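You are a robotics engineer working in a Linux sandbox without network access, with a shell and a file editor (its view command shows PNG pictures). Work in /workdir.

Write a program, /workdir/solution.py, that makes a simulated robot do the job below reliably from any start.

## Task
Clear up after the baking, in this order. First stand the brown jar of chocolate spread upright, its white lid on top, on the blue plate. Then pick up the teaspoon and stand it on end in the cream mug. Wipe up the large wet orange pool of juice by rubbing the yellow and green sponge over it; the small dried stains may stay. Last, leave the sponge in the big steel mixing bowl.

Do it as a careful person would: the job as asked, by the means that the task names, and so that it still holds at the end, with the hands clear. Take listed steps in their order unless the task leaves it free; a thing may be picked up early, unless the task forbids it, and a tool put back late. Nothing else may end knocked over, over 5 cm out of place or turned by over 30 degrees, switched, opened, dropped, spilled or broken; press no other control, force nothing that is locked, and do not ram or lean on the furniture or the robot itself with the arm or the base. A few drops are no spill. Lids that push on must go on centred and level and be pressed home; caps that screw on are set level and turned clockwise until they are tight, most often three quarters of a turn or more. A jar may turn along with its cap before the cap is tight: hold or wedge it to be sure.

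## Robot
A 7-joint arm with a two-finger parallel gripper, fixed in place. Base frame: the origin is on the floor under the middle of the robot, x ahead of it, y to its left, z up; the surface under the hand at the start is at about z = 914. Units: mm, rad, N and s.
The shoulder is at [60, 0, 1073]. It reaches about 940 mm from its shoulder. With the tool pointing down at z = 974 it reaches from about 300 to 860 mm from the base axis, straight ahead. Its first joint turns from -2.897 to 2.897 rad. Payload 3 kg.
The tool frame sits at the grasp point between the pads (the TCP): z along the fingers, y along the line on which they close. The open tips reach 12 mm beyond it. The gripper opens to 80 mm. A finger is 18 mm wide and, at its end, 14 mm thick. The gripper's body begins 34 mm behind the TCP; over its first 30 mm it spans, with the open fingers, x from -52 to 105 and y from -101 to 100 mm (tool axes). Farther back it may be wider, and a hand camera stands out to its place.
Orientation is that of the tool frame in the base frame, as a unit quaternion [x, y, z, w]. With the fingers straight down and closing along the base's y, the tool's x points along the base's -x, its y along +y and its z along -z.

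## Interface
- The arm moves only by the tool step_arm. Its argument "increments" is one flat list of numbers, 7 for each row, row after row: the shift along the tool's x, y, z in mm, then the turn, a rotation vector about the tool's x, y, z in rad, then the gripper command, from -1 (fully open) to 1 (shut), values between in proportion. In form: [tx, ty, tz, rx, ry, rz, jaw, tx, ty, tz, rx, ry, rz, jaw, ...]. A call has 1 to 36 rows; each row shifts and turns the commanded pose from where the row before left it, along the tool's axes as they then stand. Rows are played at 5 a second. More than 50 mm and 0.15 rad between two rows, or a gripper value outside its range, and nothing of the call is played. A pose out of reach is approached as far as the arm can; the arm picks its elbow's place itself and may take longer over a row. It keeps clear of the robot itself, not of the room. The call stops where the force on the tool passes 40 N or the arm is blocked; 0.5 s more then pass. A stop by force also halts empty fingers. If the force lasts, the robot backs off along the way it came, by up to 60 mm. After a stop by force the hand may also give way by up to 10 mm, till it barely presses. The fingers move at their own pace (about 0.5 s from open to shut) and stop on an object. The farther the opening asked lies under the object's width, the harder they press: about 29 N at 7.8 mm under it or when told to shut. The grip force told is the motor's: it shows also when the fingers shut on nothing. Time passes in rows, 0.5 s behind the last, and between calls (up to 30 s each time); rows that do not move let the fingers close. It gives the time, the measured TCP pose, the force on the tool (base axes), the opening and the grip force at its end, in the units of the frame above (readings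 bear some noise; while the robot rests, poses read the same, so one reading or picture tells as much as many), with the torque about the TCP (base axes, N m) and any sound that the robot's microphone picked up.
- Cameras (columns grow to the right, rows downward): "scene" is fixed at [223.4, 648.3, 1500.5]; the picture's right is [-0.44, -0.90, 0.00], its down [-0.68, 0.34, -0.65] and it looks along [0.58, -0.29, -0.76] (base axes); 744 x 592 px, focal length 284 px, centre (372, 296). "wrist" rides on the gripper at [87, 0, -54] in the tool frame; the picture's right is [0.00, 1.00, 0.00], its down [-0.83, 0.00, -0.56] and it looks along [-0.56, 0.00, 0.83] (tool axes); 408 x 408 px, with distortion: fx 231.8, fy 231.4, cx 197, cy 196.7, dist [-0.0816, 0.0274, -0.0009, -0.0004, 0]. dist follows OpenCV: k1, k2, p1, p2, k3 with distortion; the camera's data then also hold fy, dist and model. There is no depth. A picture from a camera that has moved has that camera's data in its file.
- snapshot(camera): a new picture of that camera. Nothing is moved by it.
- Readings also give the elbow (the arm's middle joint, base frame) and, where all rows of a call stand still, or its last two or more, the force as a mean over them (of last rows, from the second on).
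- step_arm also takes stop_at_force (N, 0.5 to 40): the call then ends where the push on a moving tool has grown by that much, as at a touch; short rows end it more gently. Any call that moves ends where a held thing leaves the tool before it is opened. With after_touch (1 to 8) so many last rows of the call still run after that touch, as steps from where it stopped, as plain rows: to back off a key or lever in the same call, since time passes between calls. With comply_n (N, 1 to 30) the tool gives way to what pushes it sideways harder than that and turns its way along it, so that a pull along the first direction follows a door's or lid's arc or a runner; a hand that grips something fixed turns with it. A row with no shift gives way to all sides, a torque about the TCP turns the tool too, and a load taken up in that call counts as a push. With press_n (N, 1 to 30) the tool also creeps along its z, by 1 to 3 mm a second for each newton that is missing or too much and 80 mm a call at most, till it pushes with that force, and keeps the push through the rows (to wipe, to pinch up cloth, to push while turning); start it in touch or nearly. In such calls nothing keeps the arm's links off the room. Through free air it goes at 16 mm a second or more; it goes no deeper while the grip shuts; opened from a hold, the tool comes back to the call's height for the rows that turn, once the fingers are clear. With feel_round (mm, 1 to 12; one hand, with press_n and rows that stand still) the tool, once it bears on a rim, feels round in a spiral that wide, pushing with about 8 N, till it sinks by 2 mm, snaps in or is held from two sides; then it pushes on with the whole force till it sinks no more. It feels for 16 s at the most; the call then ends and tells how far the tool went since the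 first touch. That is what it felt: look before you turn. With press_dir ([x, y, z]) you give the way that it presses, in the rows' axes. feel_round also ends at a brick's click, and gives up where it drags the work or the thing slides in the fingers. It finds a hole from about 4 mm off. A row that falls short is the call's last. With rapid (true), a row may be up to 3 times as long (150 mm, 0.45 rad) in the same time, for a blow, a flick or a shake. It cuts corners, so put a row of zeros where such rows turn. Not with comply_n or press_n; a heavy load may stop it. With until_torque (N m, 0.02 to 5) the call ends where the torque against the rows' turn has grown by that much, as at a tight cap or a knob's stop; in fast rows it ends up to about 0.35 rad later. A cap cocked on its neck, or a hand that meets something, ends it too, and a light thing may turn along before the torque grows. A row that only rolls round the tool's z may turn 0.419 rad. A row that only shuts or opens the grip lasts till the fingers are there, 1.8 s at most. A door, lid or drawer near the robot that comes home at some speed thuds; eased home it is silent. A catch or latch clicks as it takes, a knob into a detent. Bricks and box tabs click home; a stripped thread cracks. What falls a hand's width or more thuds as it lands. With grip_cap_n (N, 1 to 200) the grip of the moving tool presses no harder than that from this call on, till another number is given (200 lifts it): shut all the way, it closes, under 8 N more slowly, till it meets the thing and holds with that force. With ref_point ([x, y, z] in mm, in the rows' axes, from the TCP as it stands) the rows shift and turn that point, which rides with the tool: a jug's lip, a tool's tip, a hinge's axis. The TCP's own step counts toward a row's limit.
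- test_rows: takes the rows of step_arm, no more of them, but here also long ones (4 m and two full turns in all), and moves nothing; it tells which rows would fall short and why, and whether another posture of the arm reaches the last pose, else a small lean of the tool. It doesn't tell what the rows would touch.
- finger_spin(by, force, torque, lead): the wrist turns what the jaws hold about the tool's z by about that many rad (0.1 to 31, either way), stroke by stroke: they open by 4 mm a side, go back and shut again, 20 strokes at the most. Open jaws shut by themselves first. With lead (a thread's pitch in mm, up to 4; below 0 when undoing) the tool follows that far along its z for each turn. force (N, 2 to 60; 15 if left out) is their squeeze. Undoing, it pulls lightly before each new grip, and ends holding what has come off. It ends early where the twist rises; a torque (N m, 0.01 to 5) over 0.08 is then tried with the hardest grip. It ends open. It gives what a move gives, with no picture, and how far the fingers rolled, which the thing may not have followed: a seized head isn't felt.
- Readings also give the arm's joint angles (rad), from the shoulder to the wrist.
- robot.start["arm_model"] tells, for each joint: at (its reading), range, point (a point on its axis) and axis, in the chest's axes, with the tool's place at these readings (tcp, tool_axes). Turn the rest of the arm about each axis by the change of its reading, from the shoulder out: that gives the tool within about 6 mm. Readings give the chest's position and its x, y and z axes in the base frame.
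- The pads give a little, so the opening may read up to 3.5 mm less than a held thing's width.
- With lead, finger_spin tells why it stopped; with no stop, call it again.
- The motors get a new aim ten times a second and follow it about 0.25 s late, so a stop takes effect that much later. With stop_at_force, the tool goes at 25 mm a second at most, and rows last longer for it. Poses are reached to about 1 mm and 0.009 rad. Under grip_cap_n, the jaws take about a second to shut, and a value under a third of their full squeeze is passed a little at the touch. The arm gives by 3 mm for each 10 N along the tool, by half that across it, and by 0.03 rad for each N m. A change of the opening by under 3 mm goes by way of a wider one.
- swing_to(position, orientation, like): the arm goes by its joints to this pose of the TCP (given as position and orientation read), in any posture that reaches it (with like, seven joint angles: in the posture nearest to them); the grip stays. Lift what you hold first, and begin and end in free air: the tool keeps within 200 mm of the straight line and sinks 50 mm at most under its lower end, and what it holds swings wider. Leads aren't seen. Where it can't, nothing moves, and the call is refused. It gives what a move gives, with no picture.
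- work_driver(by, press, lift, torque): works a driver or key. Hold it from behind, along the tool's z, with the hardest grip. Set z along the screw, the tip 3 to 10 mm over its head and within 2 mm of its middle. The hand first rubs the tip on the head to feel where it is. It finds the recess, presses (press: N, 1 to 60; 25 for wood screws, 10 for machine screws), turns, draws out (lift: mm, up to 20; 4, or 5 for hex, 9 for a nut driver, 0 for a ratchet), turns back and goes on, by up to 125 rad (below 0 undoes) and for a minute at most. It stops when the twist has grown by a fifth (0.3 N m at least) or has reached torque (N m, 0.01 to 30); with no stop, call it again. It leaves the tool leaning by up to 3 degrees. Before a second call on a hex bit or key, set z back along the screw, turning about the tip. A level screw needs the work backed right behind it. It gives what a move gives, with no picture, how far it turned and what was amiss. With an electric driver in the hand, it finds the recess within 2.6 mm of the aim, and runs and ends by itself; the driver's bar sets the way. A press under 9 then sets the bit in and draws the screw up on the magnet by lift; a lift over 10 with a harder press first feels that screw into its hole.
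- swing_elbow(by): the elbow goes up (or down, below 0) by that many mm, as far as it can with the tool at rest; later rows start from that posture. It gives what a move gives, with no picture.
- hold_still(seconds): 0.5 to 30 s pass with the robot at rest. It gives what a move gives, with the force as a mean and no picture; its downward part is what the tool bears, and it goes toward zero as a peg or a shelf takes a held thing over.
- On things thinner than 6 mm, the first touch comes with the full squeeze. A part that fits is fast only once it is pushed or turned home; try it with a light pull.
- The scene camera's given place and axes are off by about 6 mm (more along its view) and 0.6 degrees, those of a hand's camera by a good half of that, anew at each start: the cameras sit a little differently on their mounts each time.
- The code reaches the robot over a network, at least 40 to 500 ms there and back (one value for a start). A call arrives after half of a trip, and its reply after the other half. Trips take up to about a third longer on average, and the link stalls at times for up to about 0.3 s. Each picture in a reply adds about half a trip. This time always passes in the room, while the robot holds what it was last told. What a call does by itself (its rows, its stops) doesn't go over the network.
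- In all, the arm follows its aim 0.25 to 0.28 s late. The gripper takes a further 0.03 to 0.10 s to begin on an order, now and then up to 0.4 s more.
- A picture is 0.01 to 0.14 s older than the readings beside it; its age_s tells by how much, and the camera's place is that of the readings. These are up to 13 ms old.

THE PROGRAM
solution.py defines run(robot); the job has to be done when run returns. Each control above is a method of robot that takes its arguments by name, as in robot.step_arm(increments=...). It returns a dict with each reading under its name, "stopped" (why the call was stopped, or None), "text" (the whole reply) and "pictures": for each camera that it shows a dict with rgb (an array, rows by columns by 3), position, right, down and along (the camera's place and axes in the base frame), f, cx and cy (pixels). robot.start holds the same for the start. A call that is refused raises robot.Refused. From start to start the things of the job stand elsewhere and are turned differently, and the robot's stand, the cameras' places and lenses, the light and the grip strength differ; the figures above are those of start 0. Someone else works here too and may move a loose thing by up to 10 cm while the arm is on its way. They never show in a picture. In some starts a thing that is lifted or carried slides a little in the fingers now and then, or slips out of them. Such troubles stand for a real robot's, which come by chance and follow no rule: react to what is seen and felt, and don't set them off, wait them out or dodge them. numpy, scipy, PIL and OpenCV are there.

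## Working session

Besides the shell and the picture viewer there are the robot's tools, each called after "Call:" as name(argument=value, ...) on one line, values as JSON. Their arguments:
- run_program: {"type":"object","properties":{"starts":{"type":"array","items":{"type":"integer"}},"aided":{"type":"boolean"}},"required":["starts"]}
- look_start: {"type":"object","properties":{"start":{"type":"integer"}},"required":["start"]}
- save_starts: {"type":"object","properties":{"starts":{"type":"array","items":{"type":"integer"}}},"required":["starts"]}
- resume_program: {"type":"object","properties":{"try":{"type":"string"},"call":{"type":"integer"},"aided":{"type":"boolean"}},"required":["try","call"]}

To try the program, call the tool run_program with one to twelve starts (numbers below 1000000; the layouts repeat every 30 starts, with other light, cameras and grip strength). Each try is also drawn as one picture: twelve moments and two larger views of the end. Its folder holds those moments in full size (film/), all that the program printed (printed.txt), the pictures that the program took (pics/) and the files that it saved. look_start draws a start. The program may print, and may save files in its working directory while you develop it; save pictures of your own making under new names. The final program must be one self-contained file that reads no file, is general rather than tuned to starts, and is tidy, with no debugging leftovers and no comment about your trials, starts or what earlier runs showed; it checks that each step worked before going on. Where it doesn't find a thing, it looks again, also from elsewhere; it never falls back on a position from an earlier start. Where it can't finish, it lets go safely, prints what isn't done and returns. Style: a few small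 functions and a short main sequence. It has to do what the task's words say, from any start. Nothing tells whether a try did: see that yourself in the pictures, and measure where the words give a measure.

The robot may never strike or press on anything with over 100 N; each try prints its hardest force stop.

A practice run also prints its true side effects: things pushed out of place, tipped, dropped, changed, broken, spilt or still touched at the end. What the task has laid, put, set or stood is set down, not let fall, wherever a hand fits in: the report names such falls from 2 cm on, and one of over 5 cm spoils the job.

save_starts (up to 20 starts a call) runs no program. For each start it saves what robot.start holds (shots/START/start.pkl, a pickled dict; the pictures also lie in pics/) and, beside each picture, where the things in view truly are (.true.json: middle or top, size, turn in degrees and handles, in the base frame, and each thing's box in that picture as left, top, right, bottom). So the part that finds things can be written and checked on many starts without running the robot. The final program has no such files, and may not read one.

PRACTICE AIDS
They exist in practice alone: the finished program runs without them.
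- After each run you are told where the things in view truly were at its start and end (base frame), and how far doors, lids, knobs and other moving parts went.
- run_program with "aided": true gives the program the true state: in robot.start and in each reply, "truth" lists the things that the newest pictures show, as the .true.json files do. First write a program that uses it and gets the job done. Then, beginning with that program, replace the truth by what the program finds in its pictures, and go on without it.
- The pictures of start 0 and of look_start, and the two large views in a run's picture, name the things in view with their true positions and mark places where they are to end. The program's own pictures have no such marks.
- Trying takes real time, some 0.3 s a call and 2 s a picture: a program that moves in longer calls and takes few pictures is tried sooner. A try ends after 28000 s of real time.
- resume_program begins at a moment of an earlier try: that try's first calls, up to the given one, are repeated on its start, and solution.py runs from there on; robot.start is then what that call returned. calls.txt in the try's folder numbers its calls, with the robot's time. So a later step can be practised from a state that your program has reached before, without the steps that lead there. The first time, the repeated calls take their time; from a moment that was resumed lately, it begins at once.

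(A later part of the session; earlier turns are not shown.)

```bash
cd /workdir && cat dev/p1_arm.py
```

```text
"""Clear up after the baking: jar onto the plate, spoon into the mug, wipe the juice, sponge into the bowl.

Lengths are in mm and angles in rad, in the base frame. A pose of the hand is (x, y, z, yaw, lean):
yaw is the heading of the hand's camera side, and lean swings the fingers from straight down to that side.
"""
from collections import namedtuple
from contextlib import suppress
from itertools import cycle, product

import cv2
import numpy as np
from scipy import ndimage
from scipy.optimize import least_squares
from scipy.spatial import cKDTree
from scipy.spatial.transform import Rotation

COUNTER = 914.0
SHOULDER = np.array([60.0, 0.0, 1073.0])
UP = np.array([0.0, 0.0, 1.0])
TRAVEL_Z, SWING_Z = COUNTER + 240, COUNTER + 285
CUPBOARD_Z, CUPBOARD_RANGE = COUNTER + 415, 680.0    # wall cupboards hang over the back of the counter

LID_RADIUS, LID_HEIGHT, JAR_HEIGHT, JAR_GRIP = 35.8, 19.0, 113.0, 11.0    # it is gripped so far below its top
PLATE_RADIUS, PLATE_RIM, PLATE_FLOOR = 99.0, COUNTER + 19, COUNTER + 6
BOWL_RADIUS, BOWL_RIM, BOWL_FLOOR = 129.0, COUNTER + 124, COUNTER + 4
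MUG_RADIUS, MUG_HANDLE, MUG_RIM, MUG_FLOOR = 39.0, 69.0, COUNTER + 95, COUNTER + 7
SPOON_LENGTH, SPOON_OPENING = 140.0, 36.0
SPONGE_HEIGHT = 32.0
ENOUGH_ROOM = 12.0


class Trouble(Exception):
    """A step did not go as planned."""


# ---------------------------------------------------------------- moving

def heading(angle):
    return np.array([np.cos(angle), np.sin(angle), 0.0])


def bearing(point):
    return np.arctan2(point[1] - SHOULDER[1], point[0] - SHOULDER[0])


def apart(a, b):
    return np.hypot(a[0] - b[0], a[1] - b[1])


def alike(a, b):
    return apart(a, b) < 6 and np.abs(a - b)[3:].max() < 0.1


def axes(pose):
    return Rotation.from_euler("ZYX", [pose[3], -pose[4], np.pi]).as_matrix()


def pose_at(point, z, yaw=None, lean=0.0):
    """A pose over the point, its yaw wound into the wrist's range; by default the camera looks outward."""
    inward = bearing(point) + np.pi
    twist = 0.0 if yaw is None else (yaw - inward + 2.35) % (2 * np.pi) - 2.35
    return np.array([point[0], point[1], z, inward + twist, lean])


def shifted(pose, shift):
    return pose + np.r_[shift, 0.0, 0.0]


def ducked(pose, floor=COUNTER):
    """The pose, lowered to keep the top of the wrist under the cupboards, but not below the floor."""
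    crown = pose[:3] - 290 * axes(pose)[:, 2] + 45 * abs(np.sin(pose[4])) * UP
    ceiling = CUPBOARD_Z + 2 * max(0.0, CUPBOARD_RANGE - np.hypot(*crown[:2]))
    return shifted(pose, np.clip(ceiling - crown[2], floor - pose[2], 0.0) * UP)


def line(start, end, step=40.0, turn=0.13):
    count = max(np.linalg.norm((end - start)[:3]) / step, np.linalg.norm((end - start)[3:]) / turn)
    return list(np.linspace(start, end, max(1, int(np.ceil(count - 1e-6))) + 1)[1:])


def arc(start, end, step=40.0):
    """Poses from start to end on a way that bends round the shoulder."""
    path = line(start, end, step * 0.8)
    angles = np.linspace(bearing(start), bearing(end), len(path) + 1)[1:]
    ranges = np.linspace(apart(start, SHOULDER), apart(end, SHOULDER), len(path) + 1)[1:]
    return [np.r_[(SHOULDER + r * heading(a))[:2], pose[2:]] for pose, a, r in zip(path, angles, ranges)]


def twist_of(pose):
    return pose[3] - bearing(pose) - np.pi


def hub(pose, twist):
    """A pose in the free air, between this one and the base, at which the arm can change its posture."""
    outward = np.clip(bearing(pose), -1.6, 1.6)
    return np.r_[(SHOULDER + 510 * heading(outward))[:2], SWING_Z, outward + np.pi + twist, 0.0]


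def way_in(pose):
    """Poses that lead up from the pose and in to the free air in front of the cupboards.

    The hand straightens on the way; only fingers that point outward keep some of their lean.
    """
    top = np.r_[pose[:2], max(pose[2], TRAVEL_Z), pose[3:]]
    inner = shifted(top, min(0.0, 540 - apart(pose, SHOULDER)) * heading(bearing(pose)))
    inner[4] = np.clip(pose[4], -0.45, 0.45) if pose[4] * np.cos(twist_of(pose)) < 0 else 0.0
    return [ducked(step, pose[2]) for step in line(pose, top) + line(top, inner)]


class Arm:
    """The arm and its gripper; keeps track of the commanded pose."""

    def __init__(self, robot):
        self.robot, self.state, self.jaw = robot, robot.start, -1.0
        self.take_measured_pose()

    def measured(self):
        return np.array(self.state["position"]), Rotation.from_quat(self.state["orientation"]).as_matrix()

    def take_measured_pose(self):
        self.position, self.frame = self.measured()
        yaw, lean = np.arctan2(self.frame[0, 1], -self.frame[1, 1]), np.arctan2(self.frame[2, 0], -self.frame[2, 2])
        self.pose = pose_at(self.position, self.position[2], yaw, lean)

    def arrive(self, state, pose):
        """Take in the reply to a move; False if the arm was stopped or fell short."""
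        self.state = state
        position, frame = self.measured()
        miss, turn = position - pose[:3], Rotation.from_matrix(axes(pose).T @ frame).as_rotvec()
        if state["stopped"] or np.linalg.norm(miss) > 4 or np.linalg.norm(turn) > 0.03:
            self.take_measured_pose()
        else:
            self.pose, self.position = pose, pose[:3] + 0.6 * miss
            self.frame = axes(pose) @ Rotation.from_rotvec(0.3 * turn).as_matrix()
        return not state["stopped"] and "short by" not in state["text"]

    def rows(self, path):
        rows, position, frame = [], self.position, self.frame
        for pose in path:
            turn = Rotation.from_matrix(frame.T @ axes(pose)).as_rotvec()
            rows += [*frame.T @ (pose[:3] - position), *turn, self.jaw]
            position, frame = pose[:3], axes(pose)
        return [float(value) for value in rows]

    def follow(self, path, **options):
        """Play the poses; False if the arm was stopped or fell short."""
        path = [pose for a, b in zip([self.pose] + path, path) for pose in line(a, b, 46.0, 0.135)]
        for first in range(0, len(path), 36):
            part = path[first:first + 36]
            if not self.arrive(self.robot.step_arm(increments=self.rows(part), **options), part[-1]):
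                return False
        return True

    def move(self, *poses, step=40.0):
        if not self.follow([pose for a, b in zip((self.pose,) + poses, poses) for pose in line(a, b, step)]):
            raise Trouble(f"the arm stopped on its way ({self.state['stopped'] or 'out of reach'})")

    def swing(self, pose):
        """Go to a pose in the free air by the joints, ending with the elbow up."""
        like = [float(bearing(pose)), -0.2, 0.0, 1.9, 0.0, 1.35, float(-twist_of(pose))]
        state = self.robot.swing_to(position=pose[:3].tolist(), like=like,
                                    orientation=Rotation.from_matrix(axes(pose)).as_quat().tolist())
        if not self.arrive(state, pose):
            raise Trouble(f"the arm stopped in a swing ({state['stopped']})")

    def travel(self, pose):
        """Go to the pose by way of the free air; a wide turn of the wrist is made there, and a low elbow raised."""
        if abs(twist_of(pose) - twist_of(self.pose)) > 0.9 or abs(self.state["joint angles"][2]) > 0.7:
            self.move(*way_in(self.pose), hub(self.pose, twist_of(self.pose)))
            self.swing(hub(self.pose, twist_of(pose)))
        if min(self.pose[2], pose[2]) >= TRAVEL_Z:
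            self.move(*arc(self.pose, pose))
        else:
            leave, come = way_in(self.pose), way_in(pose)[::-1]
            self.move(*leave, *arc(leave[-1], come[0]), *come[1:], pose)

    def retrace(self, way_back):
        """Leave a low place by the way that led there."""
        self.move(*[pose for pose in way_back if pose[2] > self.pose[2] + 5] or [self.pose], step=25)

    def feel(self, pose, force, step=5.0):
        """Go slowly to the pose; True if something was touched on the way."""
        return not self.follow(line(self.pose, pose, step), stop_at_force=force)

    def touch_down(self, pose):
        """Go down till the fingertips touch the counter, which they are expected to at the pose; True if they do."""
        return not self.feel(shifted(pose, 4 * UP), 3) and self.feel(shifted(pose, -5 * UP), 3, 1.5)

    def grip(self, opening, **options):
        """Set the fingers' opening (0 shuts them) and return what it reads once they have come to rest."""
        self.jaw = 1 - min(opening, 80) / 40.0
        for _ in range(4):
            marks = np.array([opening, self.state["width"]])
            if self.follow([self.pose] * 3, **options) and np.abs(marks - self.state["width"]).min() < 2:
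                break
        return self.state["width"]

    def release(self, opening):
        """Open the fingers without scraping their tips over the counter."""
        if self.pose[2] < COUNTER + 20:
            self.move(shifted(self.pose, 2 * UP))
        self.grip(opening)

    def holds(self):
        return self.state["grasp_force"] > 1 and self.state["width"] > 0.6
```

```bash
cd /workdir && cat dev/p2_see.py
```

```text
# ---------------------------------------------------------------- seeing

Top = namedtuple("Top", "light red yellow glare step")


class View:
    """A picture with its camera.

    light, red and yellow are log colours, taken relative to the counter's; glare marks what is washed out.
    """

    def __init__(self, picture, mount=np.zeros(6), in_front=()):
        self.picture = picture
        self.set_mount(mount)
        free = np.ones(picture["rgb"].shape[:2], np.uint8)
        for corners in in_front:
            cv2.fillConvexPoly(free, cv2.convexHull(self.project(corners).astype(np.int32)), 0)
        self.free = np.pad(cv2.erode(free, np.ones((9, 9)))[1:-1, 1:-1], 1)
        rgb = blur(picture["rgb"].astype(np.float32), 0.6)
        r, g, b = np.log(rgb + 8).transpose(2, 0, 1)
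        light, tints = (r + g + b) / 3, np.stack([r - g, g - b])
        self.glare = ramp(rgb.mean(axis=2), 240, 253)
        grey = (self.free > 0) & (np.abs(tints).max(axis=0) < 0.22)
        self.light = light - np.percentile(light[grey], 75)
        grey &= self.glare < 0.3
        white = np.median(tints[:, grey & (light >= np.median(light[grey]))], axis=1)
        self.red, self.yellow = tints - white[:, None, None] * (1 - self.glare)

    def set_mount(self, mount):
        """Correct the camera's given place by a shift and a turn, both in its own axes."""
        frame = np.column_stack([self.picture[axis] for axis in ("right", "down", "along")])
        self.position = self.picture["position"] + frame @ mount[:3]
        self.frame = frame @ Rotation.from_rotvec(mount[3:]).as_matrix()

    def project(self, points):
        lens, local = self.picture, (points - self.position) @ self.frame
        k1, k2, p1, p2, _ = lens.get("dist", np.zeros(5))
        x, y = (np.clip(local[..., axis] / np.maximum(local[..., 2], 1e-3), -3, 3) for axis in (0, 1))
        r2 = np.minimum(x * x + y * y, 2.0)
        swell = 1 + k1 * r2 + k2 * r2 * r2
        column = x * swell + 2 * p1 * x * y + p2 * (r2 + 2 * x * x)
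        row = y * swell + 2 * p2 * x * y + p1 * (r2 + 2 * y * y)
        return np.stack([lens["cx"] + lens["f"] * column, lens["cy"] + lens.get("fy", lens["f"]) * row], axis=-1)


def read(image, pixels):
    return cv2.remap(image.astype(np.float32), pixels.astype(np.float32), None, cv2.INTER_LINEAR,
                     borderMode=cv2.BORDER_REPLICATE)


def blur(image, sigma):
    return cv2.GaussianBlur(image, (0, 0), sigma)


def ramp(values, low, high):
    return np.clip((values - low) / (high - low), 0, 1)


def grain(image):
    """The image's edges as complex numbers whose angle is twice the edge's direction."""
    return (cv2.Sobel(image, -1, 1, 0) + 1j * cv2.Sobel(image, -1, 0, 1)) ** 2 / 64


def blue(top):
    return ramp(-top.yellow, 0.15, 0.3) * ramp(-top.red, 0.03, 0.12)


def green(top):
    return ramp(-top.red, 0.2, 0.35) * ramp(top.yellow, 0.1, 0.2) * ramp(-top.light, 0.3, 0.5)


def orange(top):
    return ramp(top.red + top.yellow + 0.45 * np.minimum(top.light, 0), 0.05, 0.15) * ramp(top.red, 0.02, 0.07)


def cream(top):
    tint = blur(top.yellow - top.red + 0.05 * np.clip(top.light, -0.6, 0), 1.0)
    return ramp(tint, 0.015, 0.05) * ramp(-np.abs(top.red - 0.05), -0.1, -0.07) * ramp(-top.yellow, -0.4, -0.3)


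def bright(top):
    return ramp(top.light, -0.45, -0.05)


def bare(top):
    return ramp(-np.abs(top.light), -0.4, -0.25) * ramp(-np.hypot(top.red, top.yellow), -0.12, -0.07)


def steel(top):
    return ramp(-top.light, 0.0, 0.3) * ramp(-np.hypot(top.red, top.yellow), -0.4, -0.25)


def shiny(top):
    level = np.clip(160 + 100 * top.light, 0, 255).astype(np.uint8)
    contrast = cv2.absdiff(level, cv2.medianBlur(level, 2 * int(30 / top.step) + 1)).astype(np.float32)
    return ramp(contrast, 5, 25) * ramp(top.red, -0.15, -0.08) * ramp(-top.yellow, -0.4, -0.25)


def ring(radius):
    return np.array([radius * heading(a) for a in np.arange(48) * np.pi / 24])


def mirrored(half):
    return np.r_[half, np.array(half)[::-1] * [1, -1, 1]]


def placed(points, place):
    """The points of a model, turned and shifted to a place (x, y, yaw)."""
    return Rotation.from_rotvec(place[2] * UP).apply(points) + [place[0], place[1], 0.0]


SPOON_BOWL = np.array([[47 + 23.5 * np.cos(a), 14.5 * np.sin(a), 3 - 2.5 * np.cos(a)]
                       for a in np.linspace(2.9, -2.9, 36)])
SPOON_SIDE = np.array([[x, 0, -depth] for x, depth in (
    (-6, -1.7), (0, -1.7), (6, -1.6), (11, -1.3), (15, -0.7), (19, 0.6), (23, 2.8), (27, 5), (31, 6.5), (36, 7.7),
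    (42, 8.8), (48, 9.7), (54, 10.5), (60, 11.1), (65, 11.6), (68, 12), (70, 12.9), (68.5, 14.2), (67, 15.3),
    (65, 16.4), (62, 17.6), (58, 18.6), (53, 19), (47, 18.4), (41, 17.2), (36, 15.7), (32, 14), (29, 12.3),
    (26.5, 10.4), (24.5, 8.3), (23, 6.2), (21, 4.2), (18.5, 2.6), (15, 1.4), (11, 0.9), (6, 0.6), (0, 0.5))])
SPOON_HANDLE = np.array([[-70, 2, -5], [-67, 4.2, -5], [-40, 3.9, -2], [-10, 3.1, 3], [21, 2.3, 6]])
SPOON_LINE = np.linspace([-65, 0, 0], [60, 0, 0], 11)

# A thing is found by its outline at height z, its colour (down to a depth) and a margin of other colours round it.
# It looks the same again after a turn by its period, and it counts as seen from its least score on.
Thing = namedtuple("Thing", "name outline z colour margin period least depth", defaults=(0,))
JAR = Thing("jar", ring(LID_RADIUS), BOWL_FLOOR + JAR_HEIGHT, bright, 40, 0, 0.55)
BOWL = Thing("bowl", ring(BOWL_RADIUS), BOWL_RIM, steel, 20, 0, 0.28)
PLATE = Thing("plate", ring(PLATE_RADIUS), PLATE_RIM, blue, 20, 0, 0.4)
MUG = Thing("mug", ring(MUG_RADIUS - 3), MUG_RIM, cream, 20, 0, 0.33, depth=92)
SPOON = Thing("spoon", mirrored([*SPOON_HANDLE, *SPOON_BOWL[:18]]), COUNTER + 8, shiny, 14, 2 * np.pi, 0.46)
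SPONGE = Thing("sponge", mirrored([[45, 30, 0], [-45, 30, 0]]), COUNTER + SPONGE_HEIGHT, green, 12, np.pi, 0.55)
POOL = Thing("pool", ring(45), COUNTER, orange, 45, 0, 0.42)


def patch(centre, half, z, step):
    ticks = np.arange(-half, half + step / 2, step)
    x, y = np.meshgrid(centre[0] + ticks, centre[1] + ticks)
    return np.stack([x, y, np.full_like(x, z)], axis=-1)


def from_above(views, colour, grid):
    """The colour and the edges that the views agree on over a level grid."""
    weights, colours, edges = [], [], []
    for view in views:
        pixels, step = view.project(grid), grid[0, 1, 0] - grid[0, 0, 0]
        top = Top(*(read(image, pixels) for image in (view.light, view.red, view.yellow, view.glare)), step)
        edge = grain(top.light) + 2 * grain(top.yellow)
        weights.append(cv2.erode(read(view.free, pixels), np.ones((3, 3))))
        colours.append(colour(top))
        edges.append(edge / (np.abs(edge) + 0.03 ** 2))
    weights = weights / np.maximum(np.sum(weights, axis=0), 0.7 * len(views))
    return (weights * colours).sum(axis=0), (weights * edges).sum(axis=0)


def template(thing, yaw, step):
    """Kernels that answer to the thing's colour and to its edges."""
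    half = int((np.linalg.norm(thing.outline, axis=1).max() + thing.margin) / step) + 3
    mask = np.zeros((2 * half + 1,) * 2, np.uint8)
    corners = placed(thing.outline, (0, 0, yaw))[:, :2] / step + half
    cv2.fillPoly(mask, [np.round(16 * corners).astype(np.int32)], 255, cv2.LINE_AA, 4)
    inside = blur(mask.astype(np.float32) / 255, 0.5)
    away = step * ndimage.distance_transform_edt(inside < 0.5)
    around = (away > 2) & (away < thing.margin)
    edge = grain(inside)
    return inside / inside.sum() - around / around.sum(), edge / np.abs(edge).sum()


def match(views, thing, centre, half, yaws, step, avoid=()):
    """The best place (x, y, yaw) for the thing within half of the centre, and its score from 0 to 1."""
    border = len(template(thing, 0, step)[0]) // 2
    grid = patch(centre, (half // step + border) * step, thing.z, step)
    colour, edges = from_above(views, thing.colour, grid)
    if thing.depth:
        below = from_above(views, lambda top: np.maximum(thing.colour(top), top.glare), grid - thing.depth * UP)[0]
        colour *= 0.3 + 0.7 * below
    allowed = np.pad(np.ones(np.array(colour.shape) - 2 * border, bool), border)
    spots = np.moveaxis(grid, -1, 0)
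    allowed &= (np.abs(apart(spots, SHOULDER) - 600) < 360) & (np.abs(bearing(spots)) < 2.0)
    for spot in avoid:
        allowed &= apart(spots, spot) > 60
    best = (np.r_[centre[:2], 0.0], 0.0)
    for yaw in yaws:
        by_colour, by_edge = template(thing, yaw, step)
        tint = cv2.filter2D(colour, -1, by_colour)
        shape = cv2.filter2D(edges.real, -1, by_edge.real) + cv2.filter2D(edges.imag, -1, by_edge.imag)
        scores = np.sqrt(tint.clip(0) * shape.clip(0)) * allowed
        if scores.max() > best[1]:
            best = (np.r_[grid.reshape(-1, 3)[scores.argmax(), :2], yaw], scores.max())
    return best


def locate(views, thing, centre, half, avoid=()):
    """Match the thing roughly, then finely."""
    step = 2.5 if thing.period else 4.0
    place, score = match(views, thing, centre, half, np.arange(0, thing.period + 0.01, 0.1), step, avoid)
    yaws = place[2] + np.linspace(-0.09, 0.09, 7) if thing.period else [0.0]
    place, fine_score = match(views, thing, place, 8, yaws, 1.5)
    return place, max(score, fine_score)


def lid_edges(view, lid, reach):
    """Points on the lid's outline, their normals in the picture and the edge pixels within reach of them."""
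    circle = ring(LID_RADIUS)
    points = circle - LID_HEIGHT * UP * (circle @ (view.position - lid) > LID_RADIUS ** 2)[:, None]
    pixels = view.project(lid + points)
    ahead = view.project(lid + points + np.cross(UP, circle) / 50) - pixels
    normals = ahead[:, ::-1] * [-1, 1] / np.linalg.norm(ahead, axis=1, keepdims=True)
    lines = pixels[:, None] + np.arange(-reach, reach + 0.1, 0.25)[:, None] * normals[:, None]
    whiteness = np.exp(view.light) + 2 * np.clip(view.yellow, -0.2, 0.08)
    drop = -ndimage.gaussian_filter1d(read(whiteness, lines), 4, order=1, mode="nearest")
    found = (drop.max(axis=1) > 0.006) & (read(view.free, lines).min(axis=1) > 0.99)
    return points[found], normals[found], lines[np.arange(len(lines)), drop.argmax(axis=1)][found]


def fit_lid(views, lid, mount, mount_doubt):
    """Fit the top of the lid and the camera's mount to the views; also gives the share of edges that agree."""
    def misses(values):
        for view in views:
            view.set_mount(values[3:])
        return np.concatenate([np.sum((view.project(values[:3] + points) - pixels) * normals, axis=1)
                               for view, (points, normals, pixels) in zip(views, edges)])
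    values = guess = np.r_[lid, mount]
    doubt = np.r_[50, 50, 2, mount_doubt * np.array([3, 3, 5, 0.004, 0.004, 0.004])]
    for reach in (14, 7, 3):
        edges = [lid_edges(view, values[:3], reach) for view in views]
        values = least_squares(lambda v: np.r_[misses(v), (v - guess) / doubt], values, x_scale=doubt,
                               loss="soft_l1", f_scale=reach / 6).x
    return values[:3], values[3:], np.sum(np.abs(misses(values)) < 1.5) / (48 * len(views))


def support(views, curves, spread):
    """How well the edges that the views share follow each curve (n by m by 3) in the last one, from -1 to 1."""
    pixels = views[-1].project(curves)
    ahead = np.gradient(pixels, axis=1) @ [1, 1j]
    edges = np.array([grain(view.light) + 2 * grain(view.yellow) + 2 * grain(view.red) for view in views])
    edges = np.mean(edges / (np.abs(edges) + 0.012 ** 2), axis=0)
    found = read(blur(edges.real, spread), pixels) + 1j * read(blur(edges.imag, spread), pixels)
    return -np.mean((found * np.conj(ahead) / (ahead + 1e-9)).real * read(views[-1].free, pixels), axis=1)


def fit_held_spoon(views, position, frame, tip, axis, side):
    """The held spoon's tip and axis in the tool's axes, given what they were, and the score of the fit.

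    With side 0 the fingers hold the handle's edges; with 1 or -1 it has rolled over and lies flat between them.
    """
    grip = np.array([-2.0, 0.0, 10.0])
    outline = (SPOON_SIDE if side else SPOON_BOWL) - [SPOON_LENGTH / 2, 0, 0]
    best = before = np.array([np.arctan2(axis[2], axis[0]), 0.0, (tip - grip) @ axis])
    for spans, counts, spread in (((0.8, 0.06, 28), (65, 7, 29), 1.5), ((0.06, 0.02, 4), (13, 9, 13), 0.6)):
        tries = best + np.array(list(product(*map(np.linspace, -np.array(spans), spans, counts))))
        turns = Rotation.from_euler("YZX", tries * [-1, 1, 0] + [0, 0, np.pi - side * np.pi / 2]).as_matrix()
        tips = grip + tries[:, 2:] * turns[:, :, 0]
        curves = np.einsum("nij,mj->nmi", turns, outline) + tips[:, None]
        scores = support(views, curves @ frame.T + position, spread)
        pick = np.argmax(scores - np.abs(tries - before) @ [0.1, 0.0, 0.003])
        best = tries[pick]
    return tips[pick] + [0, 12.0 * side, 0], turns[pick, :, 0], scores[pick]


def handle_score(views, mug):
    """How well the views show a thin handle that leans on the mug's rim and sticks out over it."""
    handles = []
    for angle, ahead, aside in product(np.arange(0, 2 * np.pi, 0.06), (-24, -12, 0, 12), (-14, 0, 14)):
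        foot = np.r_[mug[:2], MUG_FLOOR] + ahead * heading(angle) + aside * heading(angle + np.pi / 2)
        along = np.r_[mug[:2], MUG_RIM] + 32 * heading(angle) - foot
        handles.append(foot + np.linspace(85, 135, 20)[:, None] * along / np.linalg.norm(along))
    return np.mean([support([view], np.array(handles), 1.0) for view in views], axis=0).max()


def wet_spots(view, centre):
    """Points of the orange patch round the centre."""
    grid = patch(centre, 130, COUNTER, 2.0)
    labels = ndimage.label(from_above([view], orange, grid)[0] > 0.5)[0]
    middle = labels[50:81, 50:81]
    return grid[ndimage.binary_fill_holes(labels == np.bincount(middle[middle > 0], minlength=2)[1:].argmax() + 1)]


def bare_counter(views, centre, spoon):
    """Spots within easy reach where the counter is bare but for the spoon, and the border of the bare stretches."""
    grid = patch(centre, 440, COUNTER, 3.0)
    seen = from_above(views, lambda top: np.ones_like(top.light), grid)[0]
    colour, edges = from_above(views, bare, grid)
    free = (seen > 0.5) & (colour > 0.85 * seen) & (np.abs(edges) < 0.3 * seen)
    if spoon is not None:
        free |= cKDTree(placed(SPOON_LINE, spoon)[:, :2]).query(grid[..., :2])[0] < 22
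    free = ndimage.median_filter(free, 5)
    spots = grid[::7, ::7][ndimage.binary_erosion(free, iterations=8)[::7, ::7]]
    near = (np.abs(apart(spots.T, SHOULDER) - 520) < 160) & (np.abs(bearing(spots.T)) < 1.75)
    return spots[near], grid[free & ~ndimage.binary_erosion(free)]


def agreement(views, pixels):
    """How alike the views' fine detail is at their pixels (views by levels by rows by columns), up to 1."""
    details = [view.light - blur(view.light, 3) for view in views]
    scores = []
    for level in zip(*pixels):
        seen = np.array([read(view.free, spots) for view, spots in zip(views, level)])
        values = seen * [read(detail, spots) for detail, spots in zip(details, level)]
        own = (values ** 2).sum(axis=0)
        shared = (values.sum(axis=0) ** 2 - own) / np.maximum(seen.sum(axis=0) - 1, 2.5)
        scores.append(blur(shared, 1.8) / (blur(own, 1.8) + 4 * 0.012 ** 2))
    return np.array(scores)


def standing_points(views, centre):
    """Points on whatever stands on the counter: where the views agree at one height better than at any other."""
    grids = np.array([patch(centre, 440, z, 4.0) for z in np.arange(COUNTER, COUNTER + 300, 8)])
    pixels = [view.project(grids) for view in views]
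    scores = agreement(views, pixels)
    likely, rivals = scores > 0.4, []
    for spots in pixels:
        cells, best = tuple(np.clip(spots[likely] / 3, 0, 199).astype(int).T), np.zeros((200, 200))
        np.maximum.at(best, cells, scores[likely])
        rivals.append(best[cells])
    lag = np.ones(scores.shape)
    lag[likely] = np.sort(rivals, axis=0)[-2] - scores[likely]
    solid = (scores > 0.55) & (lag < 0.05)
    solid &= ndimage.uniform_filter(solid.astype(float), 3) > 0.2
    solid = ndimage.binary_dilation(solid, np.ones((1, 3, 3)), 3, lag < 0.15)
    tops = np.where(solid, grids[..., 2], 0).max(axis=0)
    under = (grids[..., 2] <= tops) & (tops > COUNTER + 20)
    under &= ~ndimage.binary_erosion(under, iterations=2)
    return grids[:, ::2, ::2][under[:, ::2, ::2]]
```

```bash
cd /workdir && cat dev/p3_plan.py
```

```text
# ---------------------------------------------------------------- planning

# way leads down to the grip and leaves the hand so much room; tip and axis are the spoon's, in the tool's axes.
Grip = namedtuple("Grip", "room way opening tip axis", defaults=(None, None))

SPONGE_BOX = np.array([[-45, -30, -10], [45, 30, 22]])    # about a tool that holds it by its middle


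def hand_boxes(opening):
    """The hand as boxes (low corner, high corner) in the tool's axes."""
    gap = opening / 2
    return np.array([
        [[-10, gap, -8], [10, gap + 16, 12]], [[-10, -gap - 16, -8], [10, -gap, 12]],
        [[-11, gap, -34], [11, gap + 28, -8]], [[-11, -gap - 28, -34], [11, -gap, -8]],
        [[-22, -102, -60], [22, 102, -34]], [[-32, -104, -105], [32, 104, -60]],
        [[-53, -30, -105], [-30, 30, -55]], [[72, -18, -88], [112, 18, -48]],
        [[30, -10, -125], [95, 10, -72]], [[-55, -55, -290], [55, 55, -105]]], float)


def corners_of(box):
    return np.array(list(product(*box.T)))


def box_gaps(pose, boxes, points):
    """The distance of each point from boxes that ride with the tool."""
    local = ((points - pose[:3]) @ axes(pose))[:, None]
    return np.linalg.norm(np.maximum(np.maximum(boxes[:, 0] - local, local - boxes[:, 1]), 0), axis=2).min(axis=1)


def sponge_gaps(sponge, points):
    """The distance of each point from the sponge, as it lies at a place (x, y, yaw)."""
    return box_gaps(pose_at(sponge, COUNTER + 22, sponge[2]), SPONGE_BOX[None], points)


def forearm(pose):
    """Roughly where the elbow and the wrist are, with the elbow up; None if the arm can't take the pose."""
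    along = axes(pose)[:, 2]
    flange = pose[:3] - 207 * along
    across = heading(bearing(flange) + np.pi / 2)
    side = np.cross(across, along)
    wrist = flange + 88 * side / np.linalg.norm(side)
    span = np.linalg.norm(wrist - SHOULDER)
    if not 250 < span < 712:
        return None
    out = (wrist - SHOULDER) / span
    ahead = (span ** 2 + 327 ** 2 - 393 ** 2) / (2 * span)
    elbow = SHOULDER + ahead * out + np.sqrt(327 ** 2 - ahead ** 2) * np.cross(out, across)
    bend = np.arctan2(np.cross(wrist - elbow, along) @ across, (wrist - elbow) @ along) - 0.21
    return (elbow, wrist) if bend > -0.48 else None


def room(poses, opening, points, held=()):
    """How much room the forearm, the hand and boxes that it holds have at these poses; below 0 if out of reach."""
    least, boxes = 100.0, np.array([*hand_boxes(opening), *held])
    for pose in poses:
        joints = forearm(pose)
        if joints is None:
            return -50.0
        elbow, wrist = joints
        bone = elbow - wrist
        share = np.clip((points - wrist) @ bone / (bone @ bone), 0, 1)
        beside = np.linalg.norm(points - wrist - share[:, None] * bone, axis=1).min() - 70
        near = points[np.linalg.norm(points - pose[:3] + 120 * axes(pose)[:, 2], axis=1) < 240]
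        least = box_gaps(pose, boxes, near).min(initial=min(least, beside))
    return least


def wall(centre, radius, top, foot_radius=None):
    """Points on the side of a round thing that stands on the counter."""
    points = []
    for z in np.arange(top, COUNTER, -10.0):
        share = np.sqrt((z - COUNTER) / (top - COUNTER))
        r = radius if foot_radius is None else foot_radius + (radius - foot_radius) * share
        points += [[*(centre[:2] + r * heading(a)[:2]), z] for a in np.arange(0, 2 * np.pi, 9 / r)]
    return np.array(points)


def way_down(pose, opening, points, held=()):
    """The roomiest way down to the pose and back up with what is then held, as (room, poses from the top)."""
    low = [shifted(pose, 25 * UP), pose]
    gap, ways = room(low, opening, points), []
    for drift in [np.zeros(3)] + [50 * heading(a) for a in np.arange(6) * np.pi / 3]:
        high = [shifted(pose, 110 * UP + drift), shifted(pose, 80 * UP + drift), shifted(pose, 50 * UP + drift / 2)]
        between = [(a + b) / 2 for a, b in zip(high, high[1:] + low)]
        ways.append((min(gap, room(high + between, opening, points, held)), high + low))
        if gap <= 0 or ways[-1][0] >= min(gap, ENOUGH_ROOM):
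            break
    return max(ways, key=lambda way: way[0])


def spoon_grip(spoon, back, lean, points, flip=0.0, skew=0.0):
    """A grip this far behind the spoon's middle; with a skew the closing fingers turn the spoon into line."""
    point = np.r_[spoon[:2], COUNTER + 7] - back * heading(spoon[2])
    tips = 12 * np.cos(lean) + 9 * abs(np.sin(lean))
    pose = pose_at(point, COUNTER + tips + 1, spoon[2] + skew + flip, lean)
    axis = axes(pose).T @ heading(spoon[2] + skew)
    tip = axes(pose).T @ (point - pose[:3]) + (SPOON_LENGTH / 2 + back) * axis
    opening = SPOON_OPENING + 30 * skew ** 2
    scoop = [[tip - length * axis] * 2 for length in (0, 20, 40)]
    return Grip(*way_down(pose, opening, points, scoop), opening, tip, axis)


def spoon_stands(mug, tip, axis, points):
    """Ways to stand the held spoon in the mug, as (merit, poses from over the mug into it), the best first."""
    stands = []
    for turn, slope, rise in product((0, 0.3, -0.3, 0.6, -0.6), (0.0, 0.15, 0.3), (0, 10)):
        outward = bearing(mug) + turn
        pose = pose_at(mug, 0, outward + np.pi, slope - np.arctan2(axis[0], axis[2]))
        foot = np.r_[mug[:2], MUG_FLOOR + rise] - 40 * slope * heading(outward)
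        pose[:3] = foot - axes(pose) @ tip
        over = shifted(pose, np.r_[mug[:2], MUG_RIM + 25] - foot)
        gap = room([pose, (pose + over) / 2, over], 30, points)
        stands.append((min(gap, ENOUGH_ROOM) - 0.5 * rise - 8 * slope - 3 * abs(turn), [over, pose]))
    return sorted(stands, key=lambda stand: -stand[0])


def best_first(rated):
    return [plan for _, plan in sorted(rated, key=lambda pair: -pair[0])]


def grips_to_stand(spoon, mug, points):
    """Slanted grips on the handle from which the spoon can be stood in the mug, the best first."""
    rated = []
    for lean, back in product((0.7, 0.55, 0.4), (34.0, 42.0)):
        grip = spoon_grip(spoon, back, lean, points)
        if grip.room >= ENOUGH_ROOM:
            merit = spoon_stands(mug, grip.tip, grip.axis, points)[0][0] - wrist_strain(grip.way[-1])
            if merit > 2:
                rated.append((merit + 0.3 * min(grip.room, 30) - 5 * abs(lean - 0.55) - 0.15 * back, grip))
    return best_first(rated)


def grips_to_shift(spoon, mug, points):
    """Any grips that get the spoon out of a tight place, the best first; none turns it under the mug's handle."""
    rated = []
    for askew in (0.0, 0.35, 0.7, 1.0):
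        for back, lean, flip, skew in product((28, 45, 15, 0, 56), (0, 0.3, -0.3), (0, np.pi), {askew, -askew}):
            grip = spoon_grip(spoon, back, lean, points, flip, skew)
            scoop = spoon - back * heading(spoon[2]) + (back + 50) * heading(spoon[2] + skew)
            crowding = max(0, 0.6 * (98 - apart(scoop, mug)), 20 - apart(points.T, scoop).min())
            strain = 10 * abs(lean) + 12 * askew + 0.2 * abs(back - 32) + wrist_strain(grip.way[-1]) + crowding
            if grip.room > 0 and back + 18 * askew < 64:
                rated.append((1.5 * min(grip.room, ENOUGH_ROOM + 3) - strain, grip))
        if any(merit > 10 for merit, _ in rated):
            break
    return best_first(rated)


def wrist_strain(pose):
    """A cost that grows as the last joint nears its stops."""
    return 25 * max(0.0, abs(twist_of(pose) - 0.8) - 2.2) ** 2


def way_to_lay_spoon(grip, spots, border, mug, points):
    """A way down that lays the held spoon on one of the spots, within the border, for a grip at a slant."""
    flip, others = 0.0 if grip.axis[0] > 0 else np.pi, cKDTree(np.r_[border, points][:, :2])
    rated = []
    for spot, twist in product(spots, np.arange(-1.6, 2.9, 0.4)):
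        spoon = np.r_[spot[:2], bearing(spot) + np.pi + twist]
        gap = others.query(placed(SPOON_LINE, spoon)[:, :2])[0].min()
        if gap > 25:
            rated.append((min(gap, 50) - 3 * abs(twist - 0.6) - 0.07 * apart(spot, grip.way[-1]), spoon))
    for needed, spoon in product((2 * ENOUGH_ROOM, ENOUGH_ROOM), best_first(rated)):
        pose = pose_at(spoon, 0, spoon[2] + flip, grip.way[-1][4])
        pose[:3] = np.r_[spoon[:2], COUNTER + 7] + SPOON_LENGTH / 2 * heading(spoon[2]) - axes(pose) @ grip.tip
        if wrist_strain(pose) < 2 and room([pose], SPOON_OPENING, points) > needed:
            gap, way = way_down(pose, SPOON_OPENING, points)
            if gap > ENOUGH_ROOM and any(regrip.room > needed for regrip in grips_to_stand(spoon, mug, points)):
                return way
    raise Trouble("there is no free place on the counter")


def sponge_grips(sponge, points):
    """Grips across the sponge, the best first."""
    rated = []
    for flip, along, opening in product((0, np.pi), (0, 12, -12), (80, 74)):
        pose = pose_at(np.r_[sponge[:2], 0] + along * heading(sponge[2]), COUNTER + 22, sponge[2] + flip)
        grip = Grip(*way_down(pose, opening, points), opening)
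        if grip.room > 0:
            rated.append((min(grip.room, 18) - 0.3 * abs(along) + 0.3 * opening - wrist_strain(pose), grip))
    return best_first(rated)


def sponge_shift(sponge, pool, points):
    """The shift, roughly towards the pool, that brings the sponge past the points to where it can be gripped."""
    def merit(shift):
        gap = min(sponge_gaps(sponge + share * shift, points).min() for share in np.linspace(0.2, 1, 5))
        grip_room = max((grip.room for grip in sponge_grips(sponge + shift, points)), default=0)
        return 2 * min(gap, 15) + min(grip_room, 25) - 0.04 * np.linalg.norm(shift)
    towards = np.arctan2(*(pool - sponge)[1::-1])
    shifts = [length * heading(towards + turn) for length in (45, 80, 120) for turn in np.linspace(-1.5, 1.5, 11)]
    return max(shifts, key=merit)


def roomiest_yaw(spots, z, points):
    """The yaw that leaves the hand most room while it passes over the spots at this height."""
    def merit(twist):
        yaw = bearing(spots.mean(axis=0)) + np.pi + twist
        poses = [pose_at(spot, z + rise, yaw) for spot in spots for rise in (0, 35, 70)]
        return min(room(poses, 36, points), 30) - 2 * abs(twist - 0.5), yaw
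    return max(map(merit, np.arange(-1.25, 3.1, 0.25)))[1]


def overlook(point, aside=0.0):
    """A pose from which the hand's camera looks down on the point."""
    outward, reaches = np.clip(bearing(point), -1.8, 1.8), (250, 400, 560, 830)
    reach = np.interp(apart(point, SHOULDER), reaches, (400, 400, 560, 660))
    lean = np.interp(apart(point, SHOULDER), reaches, (0.45, 0.0, 0.0, -0.4))
    spot = SHOULDER + reach * heading(outward) + aside * heading(outward + np.pi / 2)
    return ducked(pose_at(spot, COUNTER + 300, None, lean))


def jar_pose(point, z):
    """A pose whose fingers point outward, so that the arm reaches far with the jar upright."""
    return pose_at(point, z, bearing(point), 0.45)


def wiping_lanes(spots, crosswise):
    """The turning points of a zigzag over the spots."""
    centre = spots.mean(axis=0)
    angle = np.radians(cv2.minAreaRect(spots[:, :2].astype(np.float32))[2]) + crosswise * np.pi / 2
    along, across = heading(angle), heading(angle + np.pi / 2)
    ends, sides = (spots - centre) @ along, (spots - centre) @ across
    lanes = np.linspace(0.75 * sides.min(), 0.75 * sides.max(), int(np.ptp(sides) / 40) + 2)
    return np.array([centre + lane * across + 0.9 * end * along
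                     for k, lane in enumerate(lanes) for end in (ends.min(), ends.max())[::(-1) ** k]])
```

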